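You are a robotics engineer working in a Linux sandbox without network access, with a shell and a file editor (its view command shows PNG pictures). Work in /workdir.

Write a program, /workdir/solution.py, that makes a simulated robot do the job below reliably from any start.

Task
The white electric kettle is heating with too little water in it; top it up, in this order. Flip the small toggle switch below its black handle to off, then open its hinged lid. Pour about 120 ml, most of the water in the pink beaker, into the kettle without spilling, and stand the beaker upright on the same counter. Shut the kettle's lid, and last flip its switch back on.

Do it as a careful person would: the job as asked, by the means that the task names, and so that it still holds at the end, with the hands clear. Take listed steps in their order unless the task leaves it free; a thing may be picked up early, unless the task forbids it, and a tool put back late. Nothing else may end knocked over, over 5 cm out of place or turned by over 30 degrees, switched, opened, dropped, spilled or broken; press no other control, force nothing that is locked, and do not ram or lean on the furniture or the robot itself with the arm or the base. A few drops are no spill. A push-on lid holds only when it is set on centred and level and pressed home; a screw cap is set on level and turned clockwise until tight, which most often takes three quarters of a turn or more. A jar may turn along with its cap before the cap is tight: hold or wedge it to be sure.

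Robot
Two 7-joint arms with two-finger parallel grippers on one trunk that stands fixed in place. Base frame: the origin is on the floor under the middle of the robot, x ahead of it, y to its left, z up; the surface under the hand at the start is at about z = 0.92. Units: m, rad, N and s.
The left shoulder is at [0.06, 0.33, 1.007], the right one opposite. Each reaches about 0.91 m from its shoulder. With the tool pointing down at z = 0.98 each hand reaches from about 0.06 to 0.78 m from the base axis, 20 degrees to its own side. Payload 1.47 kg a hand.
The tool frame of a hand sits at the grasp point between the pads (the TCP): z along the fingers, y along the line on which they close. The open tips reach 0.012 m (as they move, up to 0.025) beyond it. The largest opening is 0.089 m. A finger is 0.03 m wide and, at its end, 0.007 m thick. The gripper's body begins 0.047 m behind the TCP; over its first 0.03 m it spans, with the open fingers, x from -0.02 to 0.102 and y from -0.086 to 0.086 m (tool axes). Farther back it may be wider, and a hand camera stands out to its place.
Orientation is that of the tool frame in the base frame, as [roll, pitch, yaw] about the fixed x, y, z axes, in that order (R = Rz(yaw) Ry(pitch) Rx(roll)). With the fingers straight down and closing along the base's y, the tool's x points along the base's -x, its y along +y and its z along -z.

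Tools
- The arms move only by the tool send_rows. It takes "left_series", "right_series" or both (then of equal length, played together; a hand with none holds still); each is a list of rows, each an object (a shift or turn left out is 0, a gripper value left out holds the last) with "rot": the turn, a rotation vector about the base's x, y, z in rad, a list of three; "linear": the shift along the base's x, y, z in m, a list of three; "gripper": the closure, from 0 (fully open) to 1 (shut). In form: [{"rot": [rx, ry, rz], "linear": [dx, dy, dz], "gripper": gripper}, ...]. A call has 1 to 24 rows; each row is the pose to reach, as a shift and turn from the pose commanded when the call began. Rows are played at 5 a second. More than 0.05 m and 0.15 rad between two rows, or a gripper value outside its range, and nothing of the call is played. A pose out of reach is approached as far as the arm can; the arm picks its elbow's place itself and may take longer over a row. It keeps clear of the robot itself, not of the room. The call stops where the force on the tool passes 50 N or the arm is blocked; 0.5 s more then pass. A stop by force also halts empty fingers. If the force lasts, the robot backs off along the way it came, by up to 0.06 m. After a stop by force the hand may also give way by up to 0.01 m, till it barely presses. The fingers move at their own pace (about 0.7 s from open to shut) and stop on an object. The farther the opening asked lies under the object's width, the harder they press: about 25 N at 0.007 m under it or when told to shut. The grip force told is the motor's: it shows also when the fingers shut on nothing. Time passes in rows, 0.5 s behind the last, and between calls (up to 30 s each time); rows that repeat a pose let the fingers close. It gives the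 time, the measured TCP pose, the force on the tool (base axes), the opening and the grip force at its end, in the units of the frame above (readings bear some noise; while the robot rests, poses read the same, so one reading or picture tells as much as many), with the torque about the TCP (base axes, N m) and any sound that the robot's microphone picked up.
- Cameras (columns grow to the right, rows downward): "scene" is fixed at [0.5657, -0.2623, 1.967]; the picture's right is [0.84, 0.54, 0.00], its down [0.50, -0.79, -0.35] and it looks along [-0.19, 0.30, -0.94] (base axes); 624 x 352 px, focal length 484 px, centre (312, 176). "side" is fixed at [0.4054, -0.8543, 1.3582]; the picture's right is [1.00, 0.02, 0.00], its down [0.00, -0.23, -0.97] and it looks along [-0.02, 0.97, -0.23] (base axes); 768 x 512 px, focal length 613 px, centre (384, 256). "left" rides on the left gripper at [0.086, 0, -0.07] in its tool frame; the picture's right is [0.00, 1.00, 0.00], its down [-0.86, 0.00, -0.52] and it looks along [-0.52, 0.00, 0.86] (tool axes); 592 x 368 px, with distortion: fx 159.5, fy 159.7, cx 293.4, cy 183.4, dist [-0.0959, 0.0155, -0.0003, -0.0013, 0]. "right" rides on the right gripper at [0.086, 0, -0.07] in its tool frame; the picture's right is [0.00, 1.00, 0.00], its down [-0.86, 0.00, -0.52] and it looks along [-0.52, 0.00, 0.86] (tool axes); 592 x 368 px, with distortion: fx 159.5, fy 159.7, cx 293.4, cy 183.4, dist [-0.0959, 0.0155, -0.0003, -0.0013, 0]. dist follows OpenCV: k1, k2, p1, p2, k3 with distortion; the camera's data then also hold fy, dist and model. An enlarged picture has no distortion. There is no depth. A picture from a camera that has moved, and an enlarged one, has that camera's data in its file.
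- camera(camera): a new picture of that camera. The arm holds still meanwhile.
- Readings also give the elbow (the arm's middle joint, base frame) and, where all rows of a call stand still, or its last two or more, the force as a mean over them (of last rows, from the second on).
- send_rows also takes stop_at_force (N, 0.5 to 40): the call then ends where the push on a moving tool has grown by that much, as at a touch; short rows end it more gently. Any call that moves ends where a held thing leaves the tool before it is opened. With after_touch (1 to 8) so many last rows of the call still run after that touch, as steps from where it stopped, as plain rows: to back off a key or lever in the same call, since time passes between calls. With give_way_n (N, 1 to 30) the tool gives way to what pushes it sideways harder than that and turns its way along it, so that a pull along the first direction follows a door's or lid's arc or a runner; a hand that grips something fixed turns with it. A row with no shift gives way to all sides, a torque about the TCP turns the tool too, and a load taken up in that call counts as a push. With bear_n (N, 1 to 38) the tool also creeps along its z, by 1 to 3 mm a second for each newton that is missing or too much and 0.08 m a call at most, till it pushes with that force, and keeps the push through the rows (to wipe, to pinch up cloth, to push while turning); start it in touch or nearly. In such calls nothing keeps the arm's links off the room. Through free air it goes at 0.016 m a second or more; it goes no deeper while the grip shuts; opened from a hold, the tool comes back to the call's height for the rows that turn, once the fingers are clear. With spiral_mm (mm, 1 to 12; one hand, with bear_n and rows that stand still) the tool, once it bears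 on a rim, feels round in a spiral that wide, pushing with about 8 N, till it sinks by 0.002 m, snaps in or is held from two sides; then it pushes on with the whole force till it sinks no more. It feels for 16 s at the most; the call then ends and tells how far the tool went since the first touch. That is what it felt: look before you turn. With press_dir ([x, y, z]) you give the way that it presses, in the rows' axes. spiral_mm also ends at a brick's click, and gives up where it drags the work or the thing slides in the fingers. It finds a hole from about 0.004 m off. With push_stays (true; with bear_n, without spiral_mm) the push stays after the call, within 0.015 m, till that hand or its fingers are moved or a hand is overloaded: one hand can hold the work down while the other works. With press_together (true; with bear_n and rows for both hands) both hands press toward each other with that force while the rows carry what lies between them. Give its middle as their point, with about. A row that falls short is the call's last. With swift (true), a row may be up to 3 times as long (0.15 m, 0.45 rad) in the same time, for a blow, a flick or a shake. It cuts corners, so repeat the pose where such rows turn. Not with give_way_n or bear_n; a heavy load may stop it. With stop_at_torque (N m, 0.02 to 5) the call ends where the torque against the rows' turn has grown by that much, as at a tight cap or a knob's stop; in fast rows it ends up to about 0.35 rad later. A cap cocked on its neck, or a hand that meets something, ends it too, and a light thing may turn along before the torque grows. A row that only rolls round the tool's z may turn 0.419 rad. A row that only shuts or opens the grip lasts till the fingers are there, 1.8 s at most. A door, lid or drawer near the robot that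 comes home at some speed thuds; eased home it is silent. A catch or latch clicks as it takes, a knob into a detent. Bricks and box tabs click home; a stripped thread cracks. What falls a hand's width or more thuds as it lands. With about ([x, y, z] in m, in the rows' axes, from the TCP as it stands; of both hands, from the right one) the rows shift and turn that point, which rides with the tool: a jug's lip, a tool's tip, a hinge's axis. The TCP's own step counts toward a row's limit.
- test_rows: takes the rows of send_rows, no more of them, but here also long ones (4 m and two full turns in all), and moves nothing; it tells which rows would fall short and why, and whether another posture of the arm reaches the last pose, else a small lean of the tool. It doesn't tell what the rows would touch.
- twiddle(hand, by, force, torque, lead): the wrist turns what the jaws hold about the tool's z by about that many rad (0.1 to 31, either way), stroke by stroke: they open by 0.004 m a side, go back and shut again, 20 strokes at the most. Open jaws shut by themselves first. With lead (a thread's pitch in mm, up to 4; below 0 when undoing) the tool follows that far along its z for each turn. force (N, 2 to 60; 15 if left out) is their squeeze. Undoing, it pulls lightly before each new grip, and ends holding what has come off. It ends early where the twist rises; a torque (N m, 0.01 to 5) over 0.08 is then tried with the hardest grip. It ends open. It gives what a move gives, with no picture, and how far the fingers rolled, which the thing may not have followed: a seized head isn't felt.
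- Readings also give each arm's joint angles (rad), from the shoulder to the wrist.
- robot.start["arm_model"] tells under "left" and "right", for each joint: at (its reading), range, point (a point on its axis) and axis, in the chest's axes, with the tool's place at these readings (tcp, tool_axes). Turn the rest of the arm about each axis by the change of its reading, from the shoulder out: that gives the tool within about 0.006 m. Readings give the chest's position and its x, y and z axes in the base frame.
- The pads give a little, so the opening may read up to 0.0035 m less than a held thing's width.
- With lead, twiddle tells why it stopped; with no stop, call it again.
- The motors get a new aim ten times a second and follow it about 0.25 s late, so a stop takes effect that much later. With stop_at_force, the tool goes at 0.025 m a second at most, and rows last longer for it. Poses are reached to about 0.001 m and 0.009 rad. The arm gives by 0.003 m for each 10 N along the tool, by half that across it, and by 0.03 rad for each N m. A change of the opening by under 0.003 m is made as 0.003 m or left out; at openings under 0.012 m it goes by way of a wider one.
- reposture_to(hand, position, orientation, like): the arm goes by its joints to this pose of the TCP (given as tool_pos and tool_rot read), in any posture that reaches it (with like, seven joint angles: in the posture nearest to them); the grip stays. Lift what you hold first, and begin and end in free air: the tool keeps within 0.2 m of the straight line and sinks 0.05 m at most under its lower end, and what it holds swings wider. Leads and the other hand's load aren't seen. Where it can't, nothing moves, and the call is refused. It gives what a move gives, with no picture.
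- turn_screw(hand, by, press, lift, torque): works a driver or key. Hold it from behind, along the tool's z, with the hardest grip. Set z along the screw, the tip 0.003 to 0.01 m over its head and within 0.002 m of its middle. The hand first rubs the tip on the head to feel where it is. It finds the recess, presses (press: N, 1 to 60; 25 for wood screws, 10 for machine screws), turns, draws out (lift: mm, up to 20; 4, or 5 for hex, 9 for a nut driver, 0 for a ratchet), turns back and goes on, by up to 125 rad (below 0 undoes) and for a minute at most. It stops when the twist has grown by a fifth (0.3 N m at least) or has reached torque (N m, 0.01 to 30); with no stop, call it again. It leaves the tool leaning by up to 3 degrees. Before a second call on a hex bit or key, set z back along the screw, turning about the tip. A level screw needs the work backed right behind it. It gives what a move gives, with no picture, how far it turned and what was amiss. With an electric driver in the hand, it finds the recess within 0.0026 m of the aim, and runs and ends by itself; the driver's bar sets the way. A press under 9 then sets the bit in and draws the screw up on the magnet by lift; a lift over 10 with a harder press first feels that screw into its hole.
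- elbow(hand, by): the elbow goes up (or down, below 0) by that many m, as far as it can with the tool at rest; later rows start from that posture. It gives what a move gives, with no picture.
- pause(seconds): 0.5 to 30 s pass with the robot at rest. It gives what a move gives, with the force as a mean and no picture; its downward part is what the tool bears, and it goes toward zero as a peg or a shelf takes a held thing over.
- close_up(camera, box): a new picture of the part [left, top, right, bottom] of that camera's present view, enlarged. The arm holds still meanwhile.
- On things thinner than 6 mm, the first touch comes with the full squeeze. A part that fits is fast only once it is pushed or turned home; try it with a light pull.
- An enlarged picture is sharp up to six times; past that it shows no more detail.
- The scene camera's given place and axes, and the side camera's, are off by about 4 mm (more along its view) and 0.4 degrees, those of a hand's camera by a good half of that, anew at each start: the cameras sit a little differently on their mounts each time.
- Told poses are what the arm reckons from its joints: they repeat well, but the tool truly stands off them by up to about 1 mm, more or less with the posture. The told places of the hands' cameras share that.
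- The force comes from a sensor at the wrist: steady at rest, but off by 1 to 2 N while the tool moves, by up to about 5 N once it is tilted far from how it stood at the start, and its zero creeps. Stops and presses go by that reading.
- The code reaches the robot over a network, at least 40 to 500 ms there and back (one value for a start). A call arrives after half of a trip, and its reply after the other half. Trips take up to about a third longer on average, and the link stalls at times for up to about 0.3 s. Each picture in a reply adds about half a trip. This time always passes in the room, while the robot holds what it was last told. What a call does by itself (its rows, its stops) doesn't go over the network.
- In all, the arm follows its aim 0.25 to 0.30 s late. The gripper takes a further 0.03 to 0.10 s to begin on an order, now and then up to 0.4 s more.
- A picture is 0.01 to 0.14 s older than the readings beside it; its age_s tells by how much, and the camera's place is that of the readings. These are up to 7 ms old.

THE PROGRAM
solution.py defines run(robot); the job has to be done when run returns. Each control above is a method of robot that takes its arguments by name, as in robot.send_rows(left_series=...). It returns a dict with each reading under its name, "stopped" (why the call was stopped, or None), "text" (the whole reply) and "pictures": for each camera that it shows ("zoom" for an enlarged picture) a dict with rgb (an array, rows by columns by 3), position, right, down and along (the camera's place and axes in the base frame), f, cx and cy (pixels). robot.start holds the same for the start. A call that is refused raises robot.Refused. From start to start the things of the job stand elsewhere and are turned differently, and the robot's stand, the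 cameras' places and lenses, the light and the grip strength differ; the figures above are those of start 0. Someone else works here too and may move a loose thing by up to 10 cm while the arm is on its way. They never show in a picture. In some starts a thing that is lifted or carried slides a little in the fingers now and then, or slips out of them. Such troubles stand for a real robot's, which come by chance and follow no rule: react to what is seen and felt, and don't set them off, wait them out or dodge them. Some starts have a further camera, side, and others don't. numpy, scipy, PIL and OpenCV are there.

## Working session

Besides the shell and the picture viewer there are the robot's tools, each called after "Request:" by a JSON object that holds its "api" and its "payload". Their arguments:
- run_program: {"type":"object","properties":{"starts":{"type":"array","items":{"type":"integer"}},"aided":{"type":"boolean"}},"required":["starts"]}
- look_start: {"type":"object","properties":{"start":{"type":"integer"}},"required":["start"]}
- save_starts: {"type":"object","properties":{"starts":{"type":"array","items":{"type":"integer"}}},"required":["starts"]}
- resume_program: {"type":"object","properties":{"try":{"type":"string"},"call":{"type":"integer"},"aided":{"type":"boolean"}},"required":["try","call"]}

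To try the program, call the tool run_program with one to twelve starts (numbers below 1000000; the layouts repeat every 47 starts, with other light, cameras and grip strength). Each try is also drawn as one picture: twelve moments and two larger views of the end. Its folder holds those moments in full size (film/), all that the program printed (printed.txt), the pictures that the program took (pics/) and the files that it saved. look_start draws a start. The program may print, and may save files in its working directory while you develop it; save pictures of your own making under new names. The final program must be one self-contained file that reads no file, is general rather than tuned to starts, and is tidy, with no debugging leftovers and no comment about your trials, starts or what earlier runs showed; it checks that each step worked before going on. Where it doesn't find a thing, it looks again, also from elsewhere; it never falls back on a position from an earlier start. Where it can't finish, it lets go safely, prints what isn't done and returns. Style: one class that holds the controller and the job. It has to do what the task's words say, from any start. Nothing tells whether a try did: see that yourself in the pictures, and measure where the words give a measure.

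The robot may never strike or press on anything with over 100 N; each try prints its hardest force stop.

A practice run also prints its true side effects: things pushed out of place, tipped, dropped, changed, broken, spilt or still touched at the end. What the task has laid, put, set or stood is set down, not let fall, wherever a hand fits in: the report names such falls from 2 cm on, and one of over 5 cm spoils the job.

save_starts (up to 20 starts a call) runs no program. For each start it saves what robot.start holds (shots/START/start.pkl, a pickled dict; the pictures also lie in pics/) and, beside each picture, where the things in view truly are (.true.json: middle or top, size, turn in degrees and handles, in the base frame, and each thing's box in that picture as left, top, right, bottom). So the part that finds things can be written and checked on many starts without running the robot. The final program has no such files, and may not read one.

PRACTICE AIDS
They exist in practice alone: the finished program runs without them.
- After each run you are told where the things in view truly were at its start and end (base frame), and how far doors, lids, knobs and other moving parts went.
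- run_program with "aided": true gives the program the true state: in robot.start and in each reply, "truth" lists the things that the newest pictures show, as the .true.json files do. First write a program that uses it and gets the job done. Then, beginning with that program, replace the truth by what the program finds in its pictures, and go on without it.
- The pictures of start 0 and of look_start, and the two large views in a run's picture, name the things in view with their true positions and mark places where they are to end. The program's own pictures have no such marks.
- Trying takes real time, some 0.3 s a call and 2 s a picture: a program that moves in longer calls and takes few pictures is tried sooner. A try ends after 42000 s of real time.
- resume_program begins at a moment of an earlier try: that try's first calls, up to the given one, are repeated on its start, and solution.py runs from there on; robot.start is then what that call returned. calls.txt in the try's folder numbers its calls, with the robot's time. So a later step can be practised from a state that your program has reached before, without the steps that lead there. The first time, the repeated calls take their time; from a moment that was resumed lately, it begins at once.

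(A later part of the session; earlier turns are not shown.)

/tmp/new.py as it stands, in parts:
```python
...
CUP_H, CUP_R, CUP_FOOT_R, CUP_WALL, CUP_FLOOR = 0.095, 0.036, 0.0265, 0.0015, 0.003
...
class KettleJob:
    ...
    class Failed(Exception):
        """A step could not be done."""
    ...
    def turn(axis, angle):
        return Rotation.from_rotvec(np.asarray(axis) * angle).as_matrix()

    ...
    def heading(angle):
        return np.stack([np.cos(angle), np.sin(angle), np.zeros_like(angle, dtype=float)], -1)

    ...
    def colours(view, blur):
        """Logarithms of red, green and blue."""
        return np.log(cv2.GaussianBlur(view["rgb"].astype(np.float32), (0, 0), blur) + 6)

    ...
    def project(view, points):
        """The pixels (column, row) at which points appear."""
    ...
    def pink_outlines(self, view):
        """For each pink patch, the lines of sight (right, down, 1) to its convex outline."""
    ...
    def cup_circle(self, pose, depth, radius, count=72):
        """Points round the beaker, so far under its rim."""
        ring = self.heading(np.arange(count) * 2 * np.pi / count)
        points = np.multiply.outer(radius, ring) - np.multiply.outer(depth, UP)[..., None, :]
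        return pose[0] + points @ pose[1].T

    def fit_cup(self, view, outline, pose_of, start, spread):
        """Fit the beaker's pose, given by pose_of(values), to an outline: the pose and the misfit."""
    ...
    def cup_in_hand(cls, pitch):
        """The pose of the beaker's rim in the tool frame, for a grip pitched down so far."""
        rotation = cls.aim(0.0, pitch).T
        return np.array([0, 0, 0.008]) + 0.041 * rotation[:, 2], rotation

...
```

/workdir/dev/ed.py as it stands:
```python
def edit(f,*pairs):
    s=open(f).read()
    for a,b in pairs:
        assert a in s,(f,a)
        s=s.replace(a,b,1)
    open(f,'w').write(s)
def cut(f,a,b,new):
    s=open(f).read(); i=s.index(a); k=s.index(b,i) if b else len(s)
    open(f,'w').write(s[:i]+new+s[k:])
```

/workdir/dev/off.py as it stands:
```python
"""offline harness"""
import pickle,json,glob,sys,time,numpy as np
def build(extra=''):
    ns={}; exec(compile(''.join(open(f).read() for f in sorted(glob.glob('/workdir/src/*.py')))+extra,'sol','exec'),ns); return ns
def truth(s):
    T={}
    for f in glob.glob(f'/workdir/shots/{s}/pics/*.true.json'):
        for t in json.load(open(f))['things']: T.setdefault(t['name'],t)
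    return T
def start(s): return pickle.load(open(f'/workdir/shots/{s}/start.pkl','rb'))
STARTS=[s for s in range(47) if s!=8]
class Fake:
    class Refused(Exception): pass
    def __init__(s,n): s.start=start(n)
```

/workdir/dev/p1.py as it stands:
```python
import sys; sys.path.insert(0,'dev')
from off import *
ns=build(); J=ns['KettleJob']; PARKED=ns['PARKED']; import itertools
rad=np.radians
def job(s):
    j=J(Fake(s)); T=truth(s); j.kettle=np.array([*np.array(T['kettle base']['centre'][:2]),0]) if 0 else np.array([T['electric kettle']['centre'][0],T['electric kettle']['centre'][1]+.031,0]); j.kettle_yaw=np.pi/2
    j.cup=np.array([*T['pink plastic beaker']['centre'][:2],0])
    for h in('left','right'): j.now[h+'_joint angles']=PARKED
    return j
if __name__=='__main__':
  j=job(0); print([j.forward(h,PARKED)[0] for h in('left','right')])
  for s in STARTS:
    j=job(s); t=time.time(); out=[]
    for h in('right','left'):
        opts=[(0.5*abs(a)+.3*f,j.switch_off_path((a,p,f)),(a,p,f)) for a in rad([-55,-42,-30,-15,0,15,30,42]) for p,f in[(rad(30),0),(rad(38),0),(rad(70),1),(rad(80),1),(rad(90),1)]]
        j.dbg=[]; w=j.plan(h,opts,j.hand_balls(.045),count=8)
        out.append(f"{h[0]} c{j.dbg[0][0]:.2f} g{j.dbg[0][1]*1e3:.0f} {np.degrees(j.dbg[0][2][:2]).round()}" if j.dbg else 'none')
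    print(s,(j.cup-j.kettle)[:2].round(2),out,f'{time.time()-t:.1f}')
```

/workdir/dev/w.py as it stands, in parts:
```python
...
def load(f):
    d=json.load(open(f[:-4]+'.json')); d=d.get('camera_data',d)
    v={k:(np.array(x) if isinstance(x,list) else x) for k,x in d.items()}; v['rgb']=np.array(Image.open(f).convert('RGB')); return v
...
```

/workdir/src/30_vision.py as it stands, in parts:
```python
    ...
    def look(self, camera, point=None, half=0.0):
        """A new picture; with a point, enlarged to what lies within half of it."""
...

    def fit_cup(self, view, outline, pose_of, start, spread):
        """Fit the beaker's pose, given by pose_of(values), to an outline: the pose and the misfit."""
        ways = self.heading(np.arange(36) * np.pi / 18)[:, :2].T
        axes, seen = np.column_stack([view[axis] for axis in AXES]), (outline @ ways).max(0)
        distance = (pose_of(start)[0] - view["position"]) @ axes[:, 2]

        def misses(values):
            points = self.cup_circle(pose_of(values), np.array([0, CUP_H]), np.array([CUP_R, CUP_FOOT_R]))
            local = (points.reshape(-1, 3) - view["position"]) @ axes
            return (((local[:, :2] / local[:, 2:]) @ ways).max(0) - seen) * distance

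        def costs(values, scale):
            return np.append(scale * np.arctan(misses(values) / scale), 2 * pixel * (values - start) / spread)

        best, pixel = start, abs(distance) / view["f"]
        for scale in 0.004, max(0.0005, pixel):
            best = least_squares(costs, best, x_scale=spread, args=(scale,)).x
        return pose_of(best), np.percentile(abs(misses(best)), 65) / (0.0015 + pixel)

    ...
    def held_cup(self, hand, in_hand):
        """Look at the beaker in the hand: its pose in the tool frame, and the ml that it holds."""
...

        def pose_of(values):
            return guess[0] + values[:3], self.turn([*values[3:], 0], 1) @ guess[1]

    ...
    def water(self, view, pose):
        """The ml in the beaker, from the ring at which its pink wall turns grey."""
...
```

View /tmp/t.png

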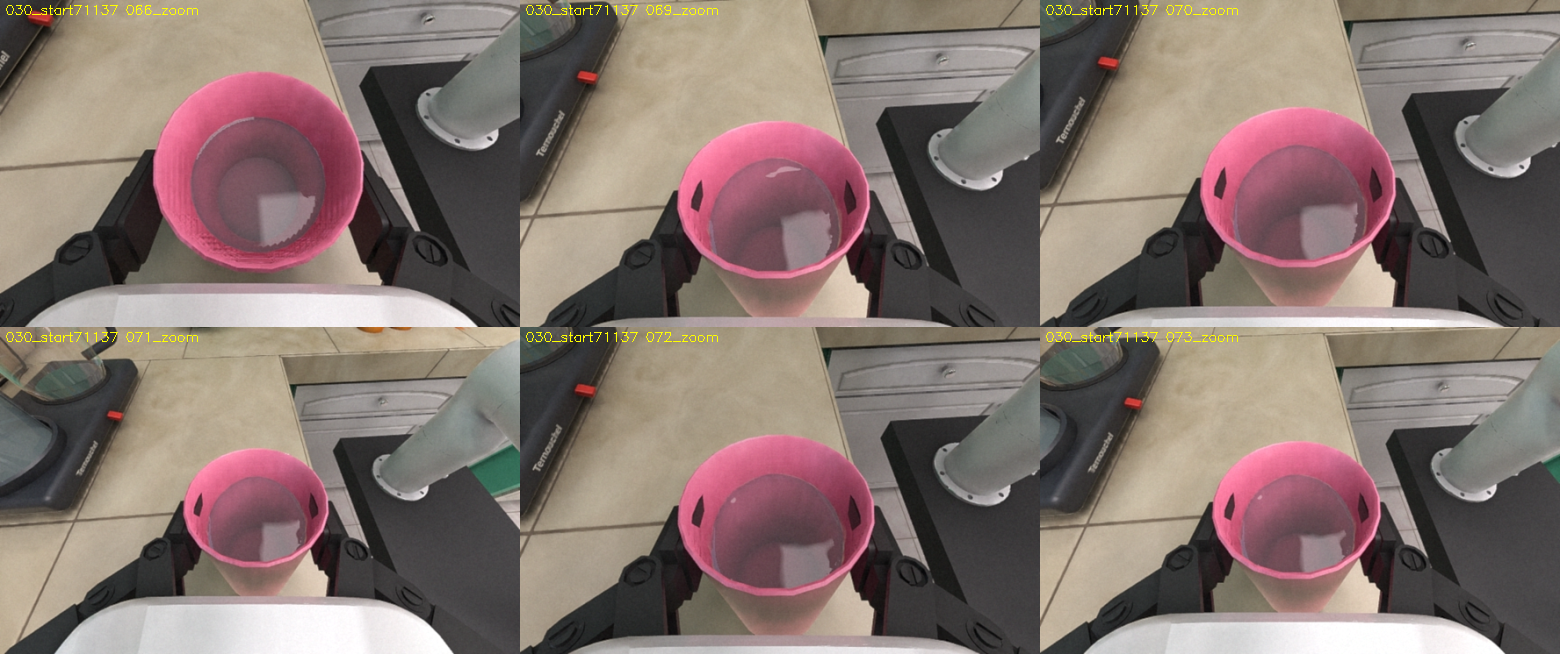

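```bash
cd /workdir && cat dev/w.py; cat runs/030_start71137/pics/070_zoom.json | cut -c1-700; echo; cat runs/030_start71137/pics/000_left.json | cut -c1-700; ls runs/030_start71137/pics | head -12; ls runs | tr '\n' ' '; sed -n 1,45p src/20_model.py
```

```text
import sys,re; sys.path.insert(0,'dev')
from p1 import *
from PIL import Image
from scipy import ndimage
UP=ns['UP']; CUP_H=ns['CUP_H']; CUP_FLOOR=ns['CUP_FLOOR']
def load(f):
    d=json.load(open(f[:-4]+'.json')); d=d.get('camera_data',d)
    v={k:(np.array(x) if isinstance(x,list) else x) for k,x in d.items()}; v['rgb']=np.array(Image.open(f).convert('RGB')); return v
def water2(self,view,pose):
    red, green, _ = np.moveaxis(self.colours(view, 1.0), -1, 0)
    levels = np.arange(0.008, CUP_H - CUP_FLOOR + 0.005, 0.00025)
    ring = self.cup_circle(pose, 0.0, 1.0) - pose[0]
    ring = ring[ring @ (view["position"] - pose[0]) < 0.012]
    depth = levels[:, None] + self.bore(levels)[:, None] * ring[:, 2] / pose[1][2, 2]
    wall = pose[0] + self.bore(depth)[..., None] * ring - depth[..., None] * pose[1][:, 2]
    best=[]
    for lean in itertools.product(np.arange(-.05,.051,.01),repeat=2):
        greying = -ndimage.gaussian_filter1d(self.sample(view, red - green, wall+depth[...,None]*[*lean,0]), 4, 0, order=1)
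        strength = np.nan_to_num(greying).clip(0).mean(1)
        best.append((strength.max(),levels[strength.argmax()],lean))
    b=max(best); return self.volume(b[1]),b[2]
if __name__=='__main__':
  j=job(0)
  for d in sorted(glob.glob('runs/024_*')):
    L=[l for l in open(d+'/log.txt') if 'check_cup' in l]
    ih=[np.array(list(map(float,re.findall(r'-?\d+\.\d*',l.split('check_cup')[1])))) for l in L]
    l0=load(d+'/pics/000_left.png'); c=j.colours(l0,1.0); cast=np.median(c-c[...,1:2],axis=(0,1))
    zs=sorted(glob.glob(d+'/pics/*_zoom.png'))[-7:-2]; out=[]
    for f,h in zip(zs,ih):
        v=dict(load(f),cast=cast); cam=j.cameras['left']
        R=np.column_stack([v[a] for a in ns['AXES']])@np.column_stack([cam[a] for a in ns['AXES']]).T; p=v['position']-R@cam['position']
        j.pose=lambda hand:(p,R); j.look=lambda *a:v; got=[]
        j.water=lambda view,pose:(J.water(j,view,pose),0,(0,0))
        g=j.cup_in_hand(np.arcsin(-h[5])); t=time.time()
        _,w=j.held_cup('left',(h[:3],g[1])); out.append(f'{w[0]:.0f}>{w[1]:.0f}({w[2][0]*100:.0f},{w[2][1]*100:.0f})')
    print(d[9:],*out,round(time.time()-t,2))
{"position": [0.4256, -0.1509, 1.1437], "right": [-0.997, 0.0777, 0.0021], "down": [0.0633, 0.8282, -0.5569], "along": [-0.045, -0.5551, -0.8305], "f": 277.6, "cx": 295.8, "cy": 133.5, "age_s": 0.085}

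{"position": [0.2203, 0.0933, 1.41], "right": [-0.0016, 1.0, 0.0033], "down": [0.8579, -0.0004, 0.5138], "along": [0.5138, 0.0037, -0.8579], "f": 159.5, "cx": 293.4, "cy": 183.4, "fy": 159.7, "dist": [-0.0959, 0.0155, -0.0003, -0.0013, 0], "model": "radial", "age_s": 0.085}
000_left.json
000_left.png
000_right.json
000_right.png
000_scene.json
000_scene.png
000_side.json
000_side.png
002_scene.json
002_scene.png
006_zoom.json
006_zoom.png
004_start0 005_start0 006_start0 007_start0 008_start0 008_start15 009_start0 010_start0 011_start0 012_start0 012_start2 012_start21 012_start7 013_start0 014_start0 015_start0 016_start0 017_start0 018_start1 018_start17 018_start2 018_start3 019_start3 019_start64 020_start19 020_start25 020_start34 020_start38 021_start11 021_start15 021_start16 021_start21 021_start41 021_start85 022_start1000 022_start11 022_start20015 022_start30 022_start33 022_start43 023_start1 023_start20015 023_start30 024_start145 024_start1745 024_start2545 024_start3346 024_start4146 024_start4947 024_start5748 024_start6551 024_start7352 024_start945 025_start8153 025_start8953 026_start118749 026_start166361 026_start213973 026_start23524 026_start71137 027_start261586 027_start309198 027_start356812 027_start404424 027_start737666 027_start785295 027_start832908 028_start71137 029_start71137 030_start4701 030_start71137 030_start9468     # ------------------------------------------------------------------ geometry

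    @staticmethod
    def turn(axis, angle):
        return Rotation.from_rotvec(np.asarray(axis) * angle).as_matrix()

    @staticmethod
    def heading(angle):
        return np.stack([np.cos(angle), np.sin(angle), np.zeros_like(angle, dtype=float)], -1)

    @classmethod
    def aim(cls, yaw, pitch, roll=0.0):
        """Tool rotation: fingers along yaw and pitched down, camera on top at no roll."""
        z = cls.heading(yaw) * np.cos(pitch) - UP * np.sin(pitch)
        x = cls.heading(yaw) * np.sin(pitch) + UP * np.cos(pitch)
        return np.column_stack([x, np.cross(z, x), z]) @ cls.turn(UP, roll)

    @classmethod
    def swing(cls, pose, point, axis, angle):
        """The pose turned about the line through point."""
        turn = cls.turn(axis, angle)
        return point + turn @ (pose[0] - point), turn @ pose[1]

    @staticmethod
    def backed(pose, back, up=0.0):
        """The pose drawn back along the fingers and raised."""
        return pose[0] - pose[1][:, 2] * back + UP * up, pose[1]

    @classmethod
    def blend(cls, start, end, steps):
        """Evenly spaced poses after start, up to end."""
        spin = Rotation.from_matrix(end[1] @ start[1].T).as_rotvec()
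        return [(start[0] + (end[0] - start[0]) * t, cls.turn(spin, t) @ start[1])
                for t in np.arange(1, steps + 1) / steps]

    @property
    def ahead(self):
        return self.heading(self.kettle_yaw)

    @property
    def hinge(self):
        """A point on the lid's hinge, and the axis about which it opens."""
        return self.on_kettle(HINGE_AHEAD, 0, LID_Z), np.cross(self.ahead, UP)

    @property
```

```bash
cd /workdir && cat dev/p1.py | head -30; cat > dev/hc.py <<'E'
import sys,re; sys.path.insert(0,'dev')
from w import *
import cv2
AXES=ns['AXES']
j=job(0)
def held_pics(d):
    """zoom pictures with the beaker in the hand, with the view put in the tool frame"""
    l0=load(d+'/pics/000_left.png'); c=j.colours(l0,1.0); cast=np.median(c-c[...,1:2],axis=(0,1))
    calls=[l.split()[3] for l in open(d+'/calls.txt')]
    for f in sorted(glob.glob(d+'/pics/*_zoom.png')):
        yield f,dict(load(f),cast=cast)
def toolpose(v):
    cam=j.cameras['left']
    R=np.column_stack([v[a] for a in AXES])@np.column_stack([cam[a] for a in AXES]).T
    return v['position']-R@cam['position'],R
def draw(v,pose,outl=None,col=(0,255,0),im=None):
    im=v['rgb'].copy() if im is None else im
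    for dep,r in((0,ns['CUP_R']),(CUP_H,ns['CUP_FOOT_R'])):
        px=j.project(v,j.cup_circle(pose,np.array([dep]),np.array([r]))[0])
        for x,y in px: cv2.circle(im,(int(x),int(y)),1,col,-1)
    if outl is not None: cv2.polylines(im,[np.int32(outl*v['f']+[v['cx'],v['cy']])],True,(255,255,0),1)
    return im
if __name__=='__main__':
    ims=[]
    for d,names in(('runs/030_start71137','069 070 071 072 073'),('runs/026_start71137','070 074 079 122'),('runs/027_start309198','070 092 111')):
        guess=None
        for f,v in held_pics(d):
            if os.path.basename(f)[:3] not in names: continue
            p,R=toolpose(v); g=j.cup_in_hand(np.radians(25))
            if guess is None or '030' not in d: guess=(p+R@g[0],R@g[1])
            pose_of=lambda x:(guess[0]+x[:3],j.turn([*x[3:],0],1)@guess[1])
            o=[o for o in j.pink_outlines(v) if np.ptp(o,axis=0).min()>0.4][0]
            pose,mis=j.fit_cup(v,o,pose_of,np.zeros(5),np.array([0.01]*3+[0.05]*2))
            print(f,round(mis,2),(R.T@(pose[0]-p)).round(4),(R.T@pose[1][:,2]).round(3),np.linalg.norm(pose[1][:,2]-guess[1][:,2]).round(3))
            ims.append(cv2.resize(draw(v,pose,o),(520,323)))
            if mis<1: guess=pose
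    Image.fromarray(np.vstack([np.hstack(ims[i:i+3]) for i in range(0,12,3)])).save('/tmp/t.png')
E
sed -i '1a import os' dev/hc.py; python dev/hc.py
```

```text
import sys; sys.path.insert(0,'dev')
from off import *
ns=build(); J=ns['KettleJob']; PARKED=ns['PARKED']; import itertools
rad=np.radians
def job(s):
    j=J(Fake(s)); T=truth(s); j.kettle=np.array([*np.array(T['kettle base']['centre'][:2]),0]) if 0 else np.array([T['electric kettle']['centre'][0],T['electric kettle']['centre'][1]+.031,0]); j.kettle_yaw=np.pi/2
    j.cup=np.array([*T['pink plastic beaker']['centre'][:2],0])
    for h in('left','right'): j.now[h+'_joint angles']=PARKED
    return j
if __name__=='__main__':
  j=job(0); print([j.forward(h,PARKED)[0] for h in('left','right')])
  for s in STARTS:
    j=job(s); t=time.time(); out=[]
    for h in('right','left'):
        opts=[(0.5*abs(a)+.3*f,j.switch_off_path((a,p,f)),(a,p,f)) for a in rad([-55,-42,-30,-15,0,15,30,42]) for p,f in[(rad(30),0),(rad(38),0),(rad(70),1),(rad(80),1),(rad(90),1)]]
        j.dbg=[]; w=j.plan(h,opts,j.hand_balls(.045),count=8)
        out.append(f"{h[0]} c{j.dbg[0][0]:.2f} g{j.dbg[0][1]*1e3:.0f} {np.degrees(j.dbg[0][2][:2]).round()}" if j.dbg else 'none')
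    print(s,(j.cup-j.kettle)[:2].round(2),out,f'{time.time()-t:.1f}')
runs/030_start71137/pics/069_zoom.png 0.68 [0.0222 0.0013 0.0011] [ 0.929  0.014 -0.369] 0.06
runs/030_start71137/pics/070_zoom.png 0.64 [0.0215 0.0016 0.0016] [ 0.939  0.014 -0.343] 0.028
runs/030_start71137/pics/071_zoom.png 0.63 [0.0218 0.0014 0.0013] [ 0.941  0.013 -0.338] 0.005
runs/030_start71137/pics/072_zoom.png 0.7 [0.0208 0.0015 0.0018] [ 0.942  0.013 -0.335] 0.003
runs/030_start71137/pics/073_zoom.png 0.65 [0.0213 0.0015 0.0016] [ 0.942  0.012 -0.336] 0.002
runs/026_start71137/pics/070_zoom.png 0.82 [0.0237 0.0013 0.0003] [ 0.932  0.006 -0.363] 0.065
runs/026_start71137/pics/074_zoom.png 0.95 [0.0244 0.0014 0.    ] [ 0.923  0.001 -0.384] 0.042
runs/026_start71137/pics/079_zoom.png 0.63 [ 0.0201  0.0014 -0.0009] [ 0.95   0.019 -0.313] 0.119
runs/026_start71137/pics/122_zoom.png 0.13 [ 0.0424  0.0012 -0.0056] [ 0.937  0.001 -0.35 ] 0.079
runs/027_start309198/pics/070_zoom.png 0.11 [0.0003 0.003  0.0094] [ 0.887  0.028 -0.46 ] 0.051
runs/027_start309198/pics/092_zoom.png 0.05 [ 0.0357  0.0029 -0.0065] [ 0.909 -0.01  -0.417] 0.012
runs/027_start309198/pics/111_zoom.png 0.05 [ 0.04    0.0032 -0.0058] [ 0.928  0.001 -0.374] 0.053
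```

View /tmp/t.png

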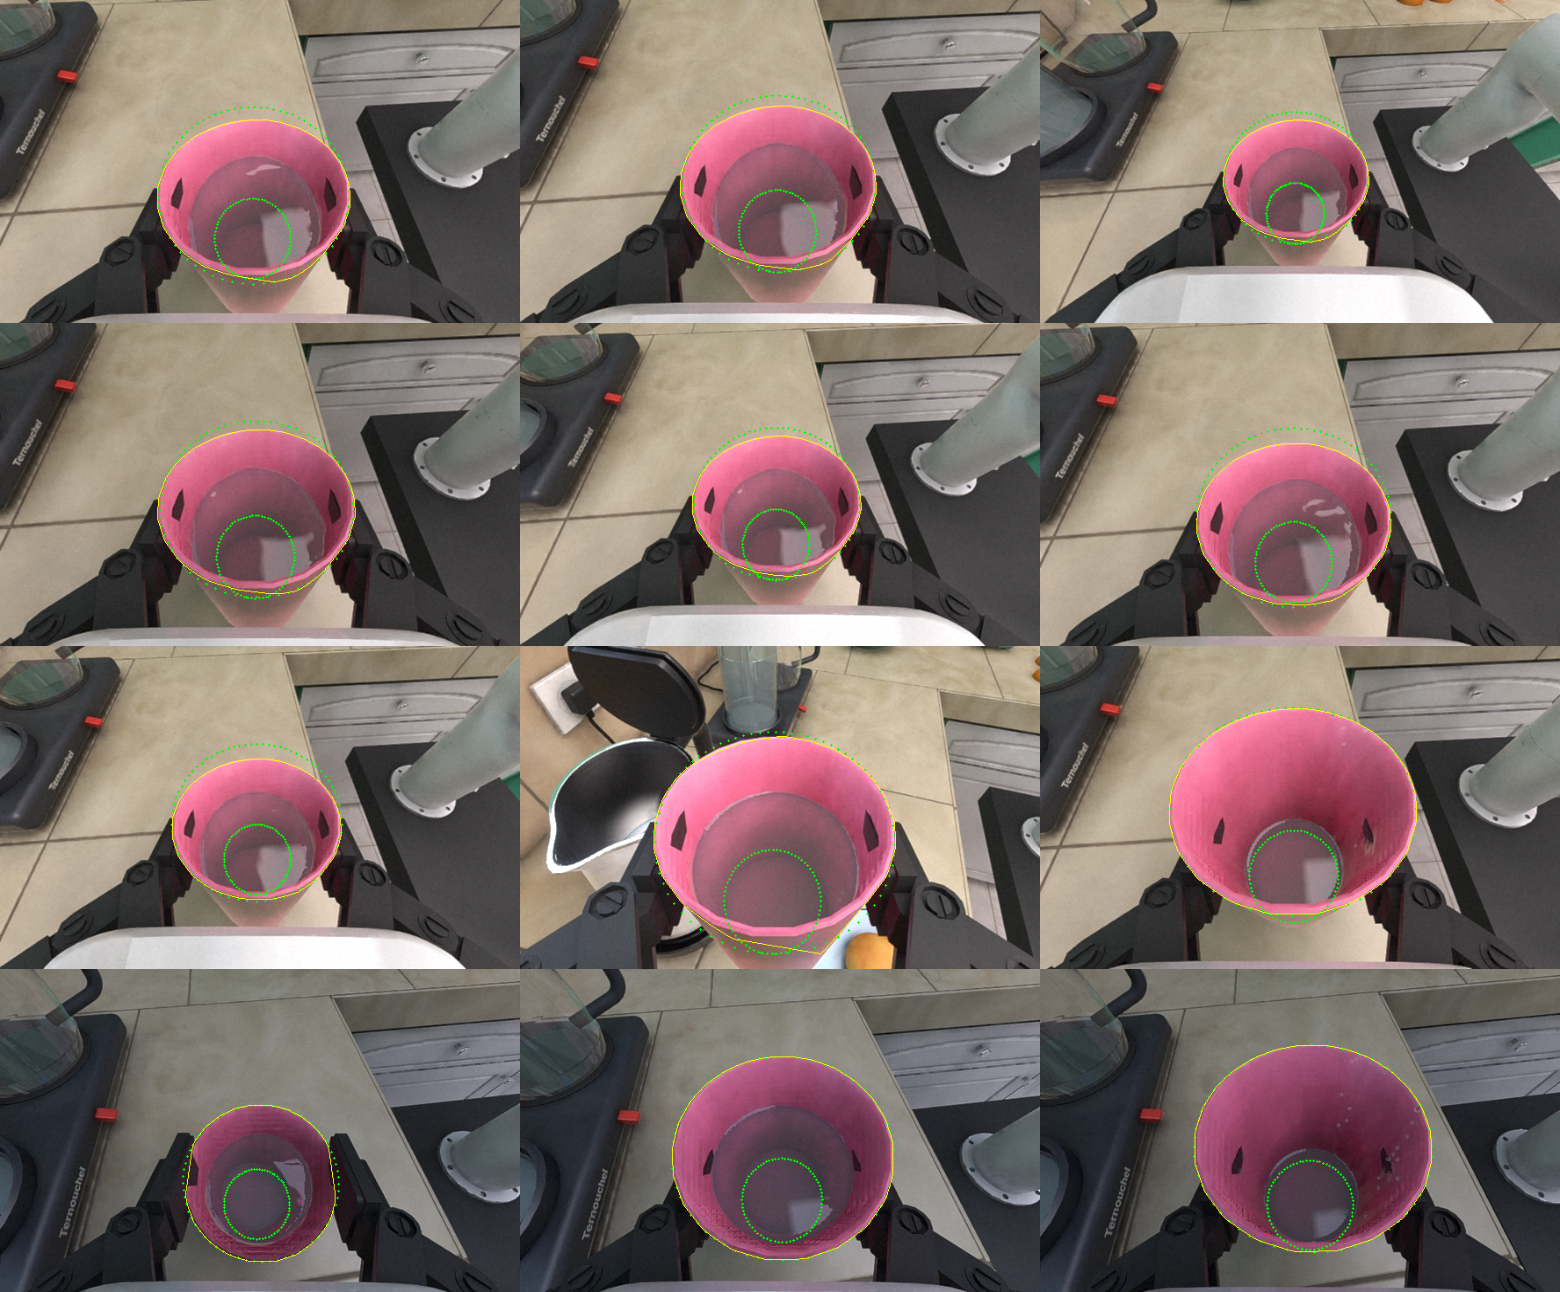

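```bash
cd /workdir && cp src/30_vision.py /tmp/30_old.py && cat > /tmp/e.py <<'E'
import sys; sys.path.insert(0,'dev')
from ed import *
f='src/30_vision.py'
cut(f,'''    def fit_cup(''','''        def costs(values, scale):''','''    def fit_cup(self, view, outline, pose_of, start, spread, shaded=False):
        """Fit the beaker's pose, given by pose_of(values), to an outline: the pose and the misfit.

        If it is shaded by the hand, any part of its outer wall may be missing from the outline.
        """
        ways = self.heading(np.arange(36) * np.pi / 18)[:, :2].T
        axes, seen = np.column_stack([view[axis] for axis in AXES]), (outline @ ways).max(0)
        distance = (pose_of(start)[0] - view["position"]) @ axes[:, 2]

        def misses(values):
            points = self.cup_circle(pose_of(values), np.array([0, CUP_H]), np.array([CUP_R, CUP_FOOT_R]))
            local = (points - view["position"]) @ axes
            rim, foot = ((local[..., :2] / local[..., 2:]) @ ways).max(1)
            return (np.maximum(rim, np.minimum(foot, seen) if shaded else foot) - seen) * distance

''')
cut(f,'''        def pose_of(values):
            return guess[0]''','''    @staticmethod
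    def bore''','''        def pose_of(values):  # it turns easily between the pads, and hardly across them
            return guess[0] + values[:3], self.turn(rotation[:, 1:] @ values[3:], 1) @ guess[1]

        spread = np.array([0.02, 0.02, 0.02, 0.25, 0.05])
        for half, most in (0.05, 0.4), (0.06, 0.4), (0.08, 0.5), (0.06, 0.7), (0.07, 1.0):
            view = self.look(hand, guess[0], half)
            fits = [self.fit_cup(view, outline, pose_of, np.zeros(5), spread, shaded=True)
                    for outline in self.pink_outlines(view) if np.ptp(outline, axis=0).min() > 0.4]
            pose, misfit = min(fits, key=lambda fit: fit[1], default=(guess, 1))
            if misfit < most and np.linalg.norm(pose[0] - guess[0]) < 0.012:
                return (rotation.T @ (pose[0] - position), rotation.T @ pose[1]), self.water(view, pose)
            if misfit < 1:
                guess = pose
        raise self.Failed("the beaker is not seen in the hand")

''')
E
python /tmp/e.py; cat > dev/hc2.py <<'E'
import sys,os; sys.path.insert(0,'dev')
from hc import *
def fit(v,pitch=25):
    p,R=toolpose(v); g=j.cup_in_hand(np.radians(pitch)); guess=(p+R@g[0],R@g[1])
    pose_of=lambda x:(guess[0]+x[:3],j.turn(R[:,1:]@x[3:],1)@guess[1])
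    os_=[o for o in j.pink_outlines(v) if np.ptp(o,axis=0).min()>0.4]
    if not os_: return None
    fits=[(*j.fit_cup(v,o,pose_of,np.zeros(5),np.array([.02,.02,.02,.25,.05]),shaded=True),o) for o in os_]
    pose,mis,o=min(fits,key=lambda f:f[1])
    return pose,mis,o,R.T@(pose[0]-p),R.T@pose[1][:,2]
if __name__=='__main__':
    ims=[]
    for d,names in(('runs/030_start71137','069 071 073'),('runs/026_start71137','070 074 079 083 118 122'),('runs/027_start309198','070 092 111')):
        for f,v in held_pics(d):
            if os.path.basename(f)[:3] not in names: continue
            pose,mis,o,rim,ax=fit(v)
            print(f,round(mis,2),rim.round(4),ax.round(3),'pitch',np.degrees(np.arcsin(-ax[2])).round(1),'ml',round(j.water(v,pose),1))
            ims.append(cv2.resize(draw(v,pose,o),(520,323)))
    Image.fromarray(np.vstack([np.hstack(ims[i:i+3]) for i in range(0,12,3)])).save('/tmp/t.png')
E
python dev/hc2.py
```

```text
runs/030_start71137/pics/069_zoom.png 0.03 [0.0219 0.0011 0.0015] [ 0.989 -0.009 -0.146] pitch 8.4 ml 151.6
runs/030_start71137/pics/071_zoom.png 0.03 [0.0219 0.0012 0.0013] [ 0.989 -0.009 -0.148] pitch 8.5 ml 150.2
runs/030_start71137/pics/073_zoom.png 0.03 [0.0219 0.0012 0.0014] [ 0.989 -0.009 -0.145] pitch 8.4 ml 150.9
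runs/026_start71137/pics/070_zoom.png 0.03 [0.0216 0.0012 0.0006] [ 0.987 -0.002 -0.16 ] pitch 9.2 ml 150.9
runs/026_start71137/pics/074_zoom.png 0.02 [0.0217 0.0013 0.0005] [ 0.987 -0.001 -0.161] pitch 9.3 ml 150.9
runs/026_start71137/pics/079_zoom.png 0.04 [0.0216 0.0012 0.0006] [ 0.987  0.002 -0.162] pitch 9.4 ml 153.8
runs/026_start71137/pics/083_zoom.png 0.04 [0.0216 0.0011 0.0006] [ 0.987 -0.006 -0.161] pitch 9.3 ml 151.6
runs/026_start71137/pics/118_zoom.png 0.05 [ 0.0333  0.0012 -0.0075] [ 0.906 -0.004 -0.424] pitch 25.1 ml 28.3
runs/026_start71137/pics/122_zoom.png 0.04 [ 0.0427  0.0012 -0.0057] [ 0.945 -0.002 -0.326] pitch 19.0 ml 30.8
runs/027_start309198/pics/070_zoom.png 0.35 [0.0044 0.0029 0.0085] [ 0.958  0.017 -0.287] pitch 16.7 ml 160.9
runs/027_start309198/pics/092_zoom.png 0.05 [ 0.0357  0.0029 -0.0065] [ 0.909 -0.01  -0.417] pitch 24.6 ml 153.0
runs/027_start309198/pics/111_zoom.png 0.05 [ 0.0401  0.0032 -0.0058] [ 0.929  0.    -0.371] pitch 21.7 ml 32.4
```

View /tmp/t.png

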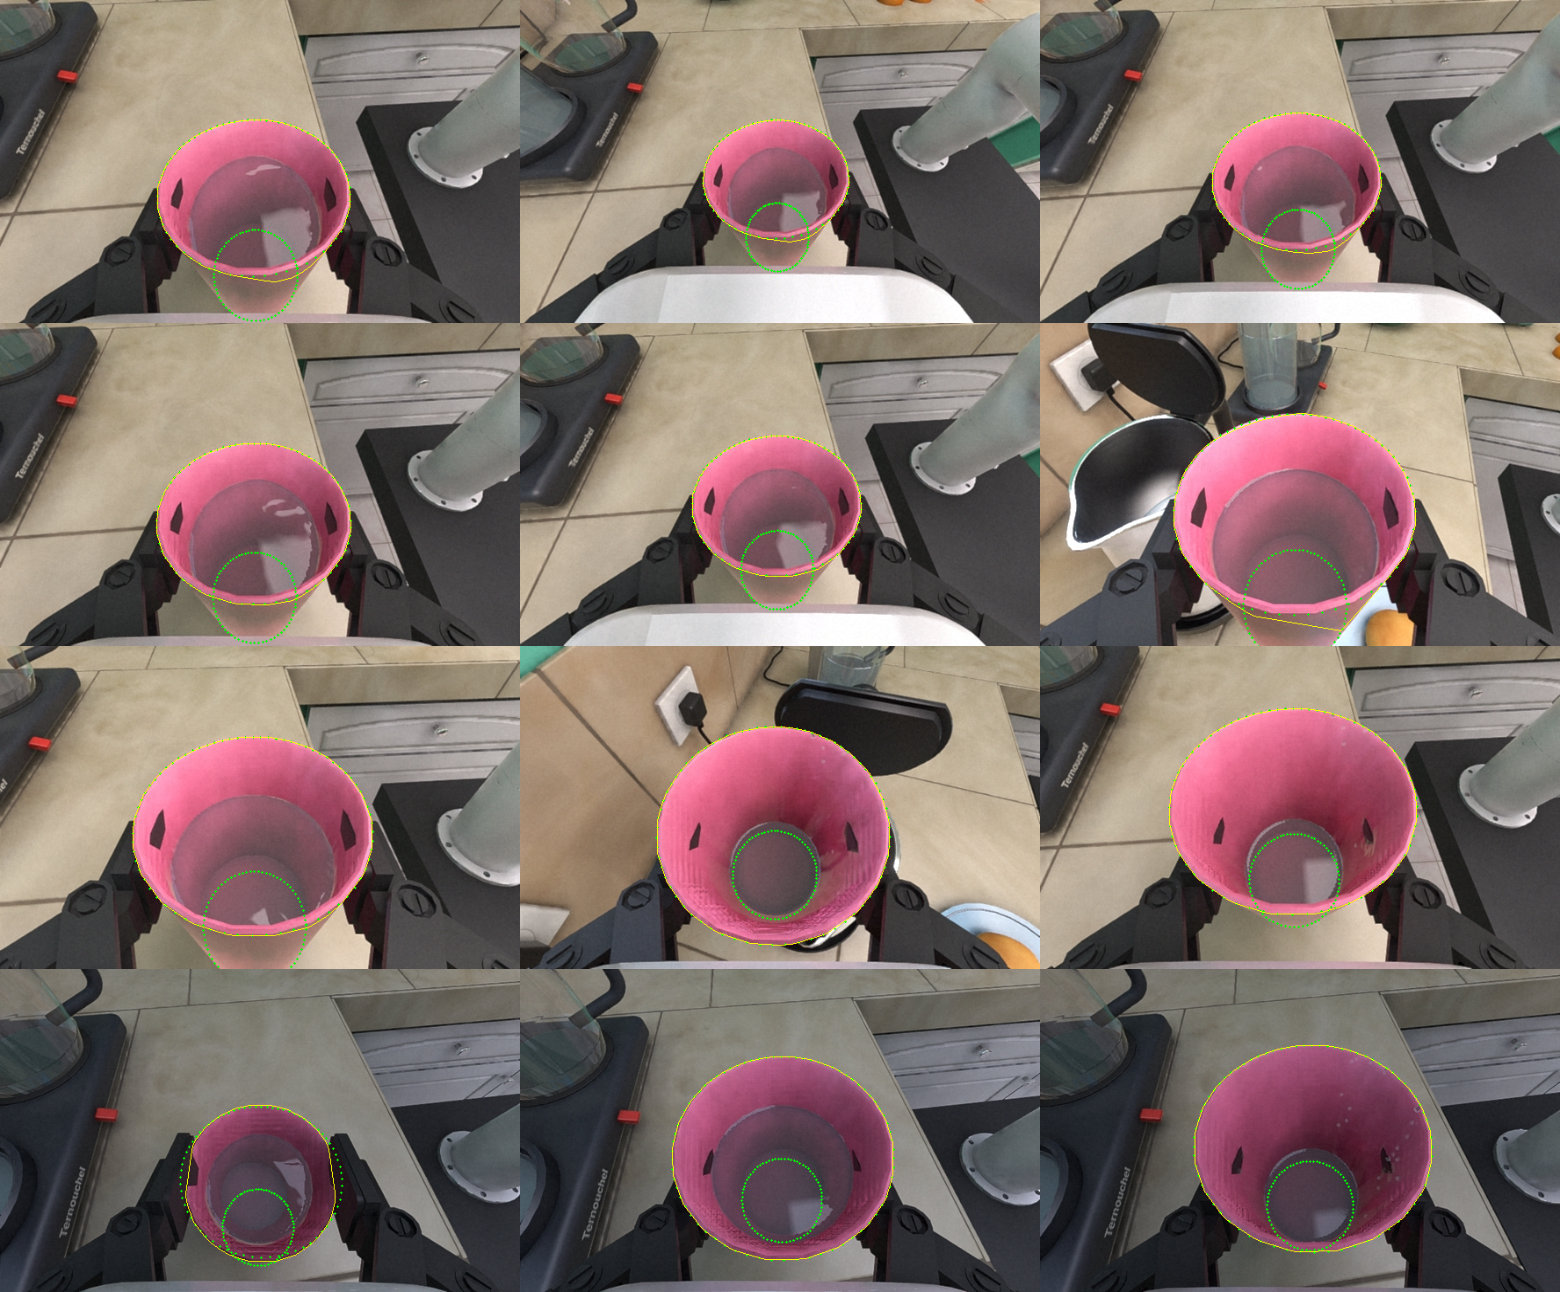

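```bash
cd /workdir && cat > /tmp/e.py <<'E'
import sys; sys.path.insert(0,'dev')
from ed import *
f='src/30_vision.py'
cut(f,'''        spread = np.array([0.02, 0.02, 0.02, 0.25''','''            pose, misfit = min(fits''','''        spreads = [np.array([0.02, 0.02, 0.02, swivel, 0.05]) for swivel in (0.03, 0.25)]
        for half, most in (0.05, 0.25), (0.06, 0.25), (0.08, 0.5), (0.06, 0.7), (0.07, 1.0):
            view = self.look(hand, guess[0], half)
            outlines = [outline for outline in self.pink_outlines(view) if np.ptp(outline, axis=0).min() > 0.4]
            fits = [self.fit_cup(view, outline, pose_of, np.zeros(5), spread, shaded=True)
                    for outline, spread in itertools.product(outlines, spreads)]
''')
E
python /tmp/e.py; cat > dev/hc3.py <<'E'
import sys,os; sys.path.insert(0,'dev')
from hc import *
def held(v,pitch):
    p,R=toolpose(v); n=[0]
    def look(*a): n[0]+=1; return v
    j.pose=lambda hand:(p,R); j.look=look
    try: (rim,rot),ml=j.held_cup('left',j.cup_in_hand(np.radians(pitch)))
    except J.Failed: return 'FAIL'
    return f"[{rim[0]*1e3:.0f},{rim[2]*1e3:.0f} p{np.degrees(np.arcsin(-rot[2,2])):.1f} r{np.degrees(rot[1,2]):.1f} {ml:.0f}ml n{n[0]}]"
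for d in sorted(glob.glob('runs/02[2-8]_*')+glob.glob('runs/03*')):
    if len(sys.argv)>1 and not any(a in d for a in sys.argv[1:]): continue
    out=[]; t=time.time()
    for f,v in held_pics(d):
        p,R=toolpose(v)
        if p[2]>1.3 or p[2]<1.01 or abs(R[2,2])>.56: continue
        o=[o for o in j.pink_outlines(v) if np.ptp(o,axis=0).min()>0.4]
        if not o or np.ptp(o[0],axis=0)[0]<.5: continue
        out.append(held(v,25 if abs(R[2,2])<.46 else 30))
    print(d[5:],*out,round((time.time()-t),1),flush=True)
E
python dev/hc3.py
```

```text
022_start1000 [36,-6 p24.2 r-0.3 153ml n1] [35,-6 p24.8 r0.5 154ml n1] [37,-6 p22.7 r0.4 154ml n1] [37,-6 p22.8 r0.5 36ml n1] [37,-5 p22.1 r-0.2 31ml n1] 1.0
022_start11 [28,61 p30.1 r-0.1 152ml n2] [37,-14 p28.0 r-0.3 152ml n1] [38,-16 p27.0 r-0.1 154ml n1] [38,-16 p27.0 r0.0 153ml n1] [38,-16 p26.9 r-0.0 32ml n1] [38,-16 p26.5 r-0.5 32ml n1] 1.3
022_start20015 [37,-10 p29.2 r-0.3 153ml n1] [37,-9 p29.8 r0.1 154ml n1] [37,-10 p29.0 r0.1 152ml n1] [37,-10 p29.1 r0.1 32ml n1] [39,-8 p28.6 r-0.8 32ml n1] 1.0
022_start30 [34,-6 p29.8 r-0.1 152ml n1] [35,-6 p29.6 r0.6 152ml n1] [21,1 p26.4 r-2.3 154ml n2] [21,1 p27.2 r-3.5 154ml n2] [22,1 p27.2 r-3.6 152ml n2] [23,4 p26.7 r-3.8 37ml n2] [23,4 p26.2 r-3.6 37ml n2] 1.6
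022_start33 [35,-10 p28.8 r-0.6 152ml n1] [35,-10 p29.3 r0.6 153ml n1] [35,-10 p28.4 r0.1 152ml n1] [35,-9 p29.2 r0.1 36ml n1] [35,-9 p28.0 r-0.6 34ml n1] 1.1
022_start43 [35,-8 p24.7 r0.3 153ml n1] [36,-6 p23.8 r-0.7 154ml n1] [36,-6 p23.9 r-0.7 153ml n1] [36,-6 p23.8 r-0.8 31ml n1] [36,-5 p23.4 r-1.5 33ml n1] 1.0
023_start1 0.0
023_start20015 0.0
023_start30 0.0
024_start145 [30,65 p24.7 r0.2 154ml n2] [40,-9 p24.9 r0.4 153ml n1] [40,-9 p25.4 r0.5 153ml n1] [40,-9 p25.4 r0.5 153ml n1] [40,-9 p25.5 r0.6 32ml n1] [40,-9 p24.9 r0.5 29ml n1] 1.2
024_start1745 [27,63 p24.9 r0.3 152ml n2] [36,-11 p24.2 r0.0 153ml n1] [36,-11 p25.0 r0.3 154ml n1] [37,-10 p24.3 r-0.2 154ml n1] [37,-10 p24.5 r-0.3 34ml n1] [37,-8 p23.8 r-1.3 34ml n1] 1.2
024_start2545 [36,-8 p29.5 r-0.3 152ml n1] [36,-8 p30.1 r-0.1 154ml n1] [36,-8 p29.7 r0.2 153ml n1] [37,-8 p29.5 r0.2 32ml n1] [36,-8 p29.3 r-0.4 30ml n1] 1.1
024_start3346 [34,-10 p24.3 r0.3 154ml n1] [34,-10 p25.1 r0.4 155ml n1] [34,-10 p24.8 r0.3 153ml n1] [34,-10 p24.6 r0.3 35ml n1] [34,-9 p24.3 r0.2 34ml n1] 1.1
024_start4146 [28,64 p24.2 r-0.3 153ml n2] [38,-10 p24.3 r-0.3 153ml n1] [38,-11 p24.9 r-0.4 153ml n1] [38,-11 p24.1 r-0.5 153ml n1] [38,-10 p24.2 r-0.6 32ml n1] [38,-10 p24.4 r-0.5 30ml n1] 1.3
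024_start4947 [30,65 p24.6 r0.2 152ml n2] [38,-9 p24.6 r-0.2 153ml n1] [38,-8 p25.4 r0.4 155ml n1] [38,-9 p25.2 r0.3 155ml n1] [38,-8 p25.1 r0.3 34ml n1] [38,-8 p24.7 r-0.2 28ml n1] 1.4
024_start5748 [37,-3 p21.4 r-0.2 155ml n1] [39,-1 p18.8 r0.6 155ml n1] [39,-1 p18.5 r0.4 154ml n1] [39,-1 p18.5 r0.5 25ml n1] [39,-1 p18.0 r0.1 27ml n1] 1.1
024_start6551 [28,64 p30.0 r-0.0 152ml n2] [36,-11 p28.7 r1.0 152ml n1] [35,-11 p29.3 r1.0 153ml n1] [36,-11 p28.2 r1.3 152ml n1] [35,-11 p29.2 r1.2 36ml n1] [36,-11 p29.0 r1.0 34ml n1] 1.3
024_start7352 [36,-8 p24.6 r0.1 152ml n1] [36,-8 p24.8 r0.5 154ml n1] [36,-8 p24.4 r0.6 153ml n1] [36,-8 p24.6 r0.4 31ml n1] [36,-8 p24.5 r0.1 32ml n1] 1.0
024_start945 [28,65 p24.6 r0.1 152ml n2] [37,-9 p24.5 r-0.0 154ml n1] [36,-9 p24.9 r0.6 154ml n1] [37,-9 p24.7 r0.4 154ml n1] [37,-9 p24.6 r0.4 32ml n1] [37,-9 p24.4 r-0.0 33ml n1] 1.2
025_start8153 [7,1 p23.6 r0.3 156ml n2] [32,-5 p24.9 r0.2 153ml n1] [32,-5 p25.3 r0.2 154ml n1] [33,-5 p24.9 r0.2 154ml n1] [33,-5 p24.8 r0.1 29ml n1] [32,-5 p25.0 r0.0 29ml n1] 1.4
025_start8953 [28,64 p24.9 r-0.5 152ml n2] [29,65 p24.6 r0.0 152ml n2] [16,3 p24.9 r0.2 153ml n2] [37,-9 p24.8 r0.0 154ml n1] [37,-9 p25.3 r0.1 153ml n1] [37,-9 p25.0 r0.0 153ml n1] [37,-9 p25.1 r0.0 28ml n1] [37,-9 p25.0 r-0.1 31ml n1] 1.8
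026_start118749 [33,-6 p24.4 r0.1 153ml n1] [33,-6 p24.6 r-0.1 154ml n1] [34,-5 p23.6 r-0.3 152ml n1] [35,-4 p24.0 r-0.8 34ml n1] [35,-4 p23.3 r-1.0 32ml n1] 1.1
026_start166361 [36,-9 p24.7 r0.6 153ml n1] [36,-7 p24.6 r0.8 154ml n1] [37,-7 p24.4 r0.8 152ml n1] [37,-7 p24.2 r1.3 28ml n1] [37,-7 p23.8 r1.3 29ml n1] 1.1
026_start213973 [34,-8 p24.5 r-1.0 152ml n1] [34,-8 p25.0 r-0.6 153ml n1] [34,-8 p24.8 r-0.6 152ml n1] [34,-8 p24.5 r-0.4 32ml n1] [34,-8 p24.3 r-1.0 30ml n1] 1.1
026_start23524 [38,-7 p24.9 r-0.2 152ml n1] [38,-7 p25.4 r-0.1 153ml n1] [38,-7 p25.4 r-0.1 153ml n1] [38,-7 p25.4 r-0.2 26ml n1] [38,-7 p25.2 r-0.3 28ml n1] 1.1
026_start71137 [22,1 p9.1 r-0.1 151ml n2] [22,1 p9.0 r-0.3 151ml n2] [22,0 p9.2 r-0.1 152ml n2] [22,1 p9.3 r-0.2 150ml n2] [22,0 p9.2 r-0.1 151ml n2] [22,1 p9.3 r0.1 154ml n2] [22,1 p9.2 r-0.4 151ml n2] [33,-7 p24.9 r-0.3 153ml n1] [33,-7 p25.8 r0.1 154ml n1] [33,-8 p25.1 r-0.2 153ml n1] [33,-7 p25.1 r-0.2 28ml n1] [43,-6 p19.0 r-0.1 31ml n1] [43,-6 p18.9 r-0.2 30ml n1] 2.7
027_start261586 [28,61 p24.3 r0.2 153ml n2] [38,-13 p24.3 r0.2 153ml n1] [38,-13 p24.5 r0.4 153ml n1] [38,-13 p24.5 r0.5 153ml n1] [38,-13 p24.6 r0.5 31ml n1] [38,-13 p24.3 r0.1 29ml n1] 1.2
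027_start309198 [-1,10 p32.1 r2.2 155ml n2] [36,-6 p24.6 r-0.6 153ml n1] [36,-7 p25.0 r-0.6 154ml n1] [36,-7 p24.9 r-0.5 154ml n1] [36,-6 p24.8 r-0.7 29ml n1] [40,-6 p21.7 r0.0 32ml n1] 1.3
027_start356812 [26,64 p24.9 r-0.3 152ml n2] [36,-10 p24.5 r-0.3 152ml n1] [36,-10 p25.2 r0.4 154ml n1] [36,-10 p24.9 r0.2 153ml n1] [36,-10 p24.8 r0.1 29ml n1] [36,-10 p24.5 r-0.5 31ml n1] 1.2
027_start404424 [27,64 p24.8 r-0.3 152ml n2] [37,-11 p24.5 r0.3 153ml n1] [37,-11 p25.4 r0.1 154ml n1] [37,-11 p24.8 r-0.1 153ml n1] [37,-11 p24.5 r-0.4 32ml n1] [37,-11 p24.8 r-0.2 31ml n1] 1.3
027_start737666 [28,62 p29.3 r0.2 152ml n2] [38,-11 p29.8 r0.1 153ml n1] [38,-11 p30.2 r-0.3 153ml n1] [29,62 p24.7 r-0.0 152ml n2] [37,-10 p24.8 r0.0 153ml n1] [37,-10 p25.3 r0.1 154ml n1] [37,-10 p25.0 r0.1 153ml n1] [37,-10 p25.1 r0.0 30ml n1] [37,-10 p24.8 r0.1 31ml n1] 1.9
027_start785295 [28,64 p29.8 r-0.1 151ml n2] [37,-11 p29.7 r0.1 154ml n1] [37,-11 p29.2 r0.2 153ml n1] [28,62 p24.8 r0.4 152ml n2] [37,-10 p24.6 r-0.1 153ml n1] [37,-10 p24.6 r-0.8 154ml n1] [38,-9 p23.0 r-0.2 154ml n1] [38,-9 p23.2 r-0.2 31ml n1] [38,-9 p22.9 r-0.4 30ml n1] 2.0
027_start832908 [34,-12 p29.2 r-0.1 152ml n1] [34,-12 p29.4 r-0.0 152ml n1] [36,-9 p24.5 r-0.2 154ml n1] [38,-7 p23.2 r0.3 154ml n1] [38,-7 p23.5 r0.4 154ml n1] [40,-6 p22.4 r0.4 30ml n1] [40,-6 p22.2 r0.5 30ml n1] 1.6
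028_start71137 [34,-6 p24.8 r-0.4 153ml n1] [25,3 p10.7 r0.2 154ml n2] [25,3 p10.5 r0.2 154ml n2] [25,3 p10.7 r0.4 157ml n2] FAIL FAIL [25,3 p10.2 r-0.2 154ml n2] [33,-7 p25.0 r-0.6 154ml n1] [33,-7 p25.5 r-0.3 154ml n1] [34,-7 p25.2 r-0.3 153ml n1] [33,-7 p25.2 r-0.5 29ml n1] [33,-7 p24.8 r-0.5 30ml n1] 3.2
030_start4701 [34,-6 p29.2 r-0.1 153ml n1] [34,-6 p29.4 r-0.3 154ml n1] [35,-3 p25.1 r-0.7 154ml n1] [35,-4 p25.2 r-0.5 154ml n1] [35,-4 p25.3 r-0.5 153ml n1] [35,-4 p25.2 r-0.4 29ml n1] [35,-3 p25.2 r-0.5 30ml n1] 1.6
030_start71137 [22,2 p8.3 r-0.6 151ml n2] [22,1 p8.4 r-0.5 150ml n2] [22,1 p8.4 r-0.6 150ml n2] [22,1 p8.1 r-0.6 149ml n2] [22,1 p8.2 r-0.6 150ml n2] 1.3
030_start9468 [34,-11 p29.0 r0.8 152ml n1] [34,-11 p29.2 r0.1 152ml n1] [35,-9 p24.6 r0.3 153ml n1] [35,-9 p24.8 r0.5 154ml n1] [35,-9 p24.5 r0.2 154ml n1] [35,-9 p24.3 r0.1 31ml n1] [35,-9 p24.2 r0.2 29ml n1] 1.6
```

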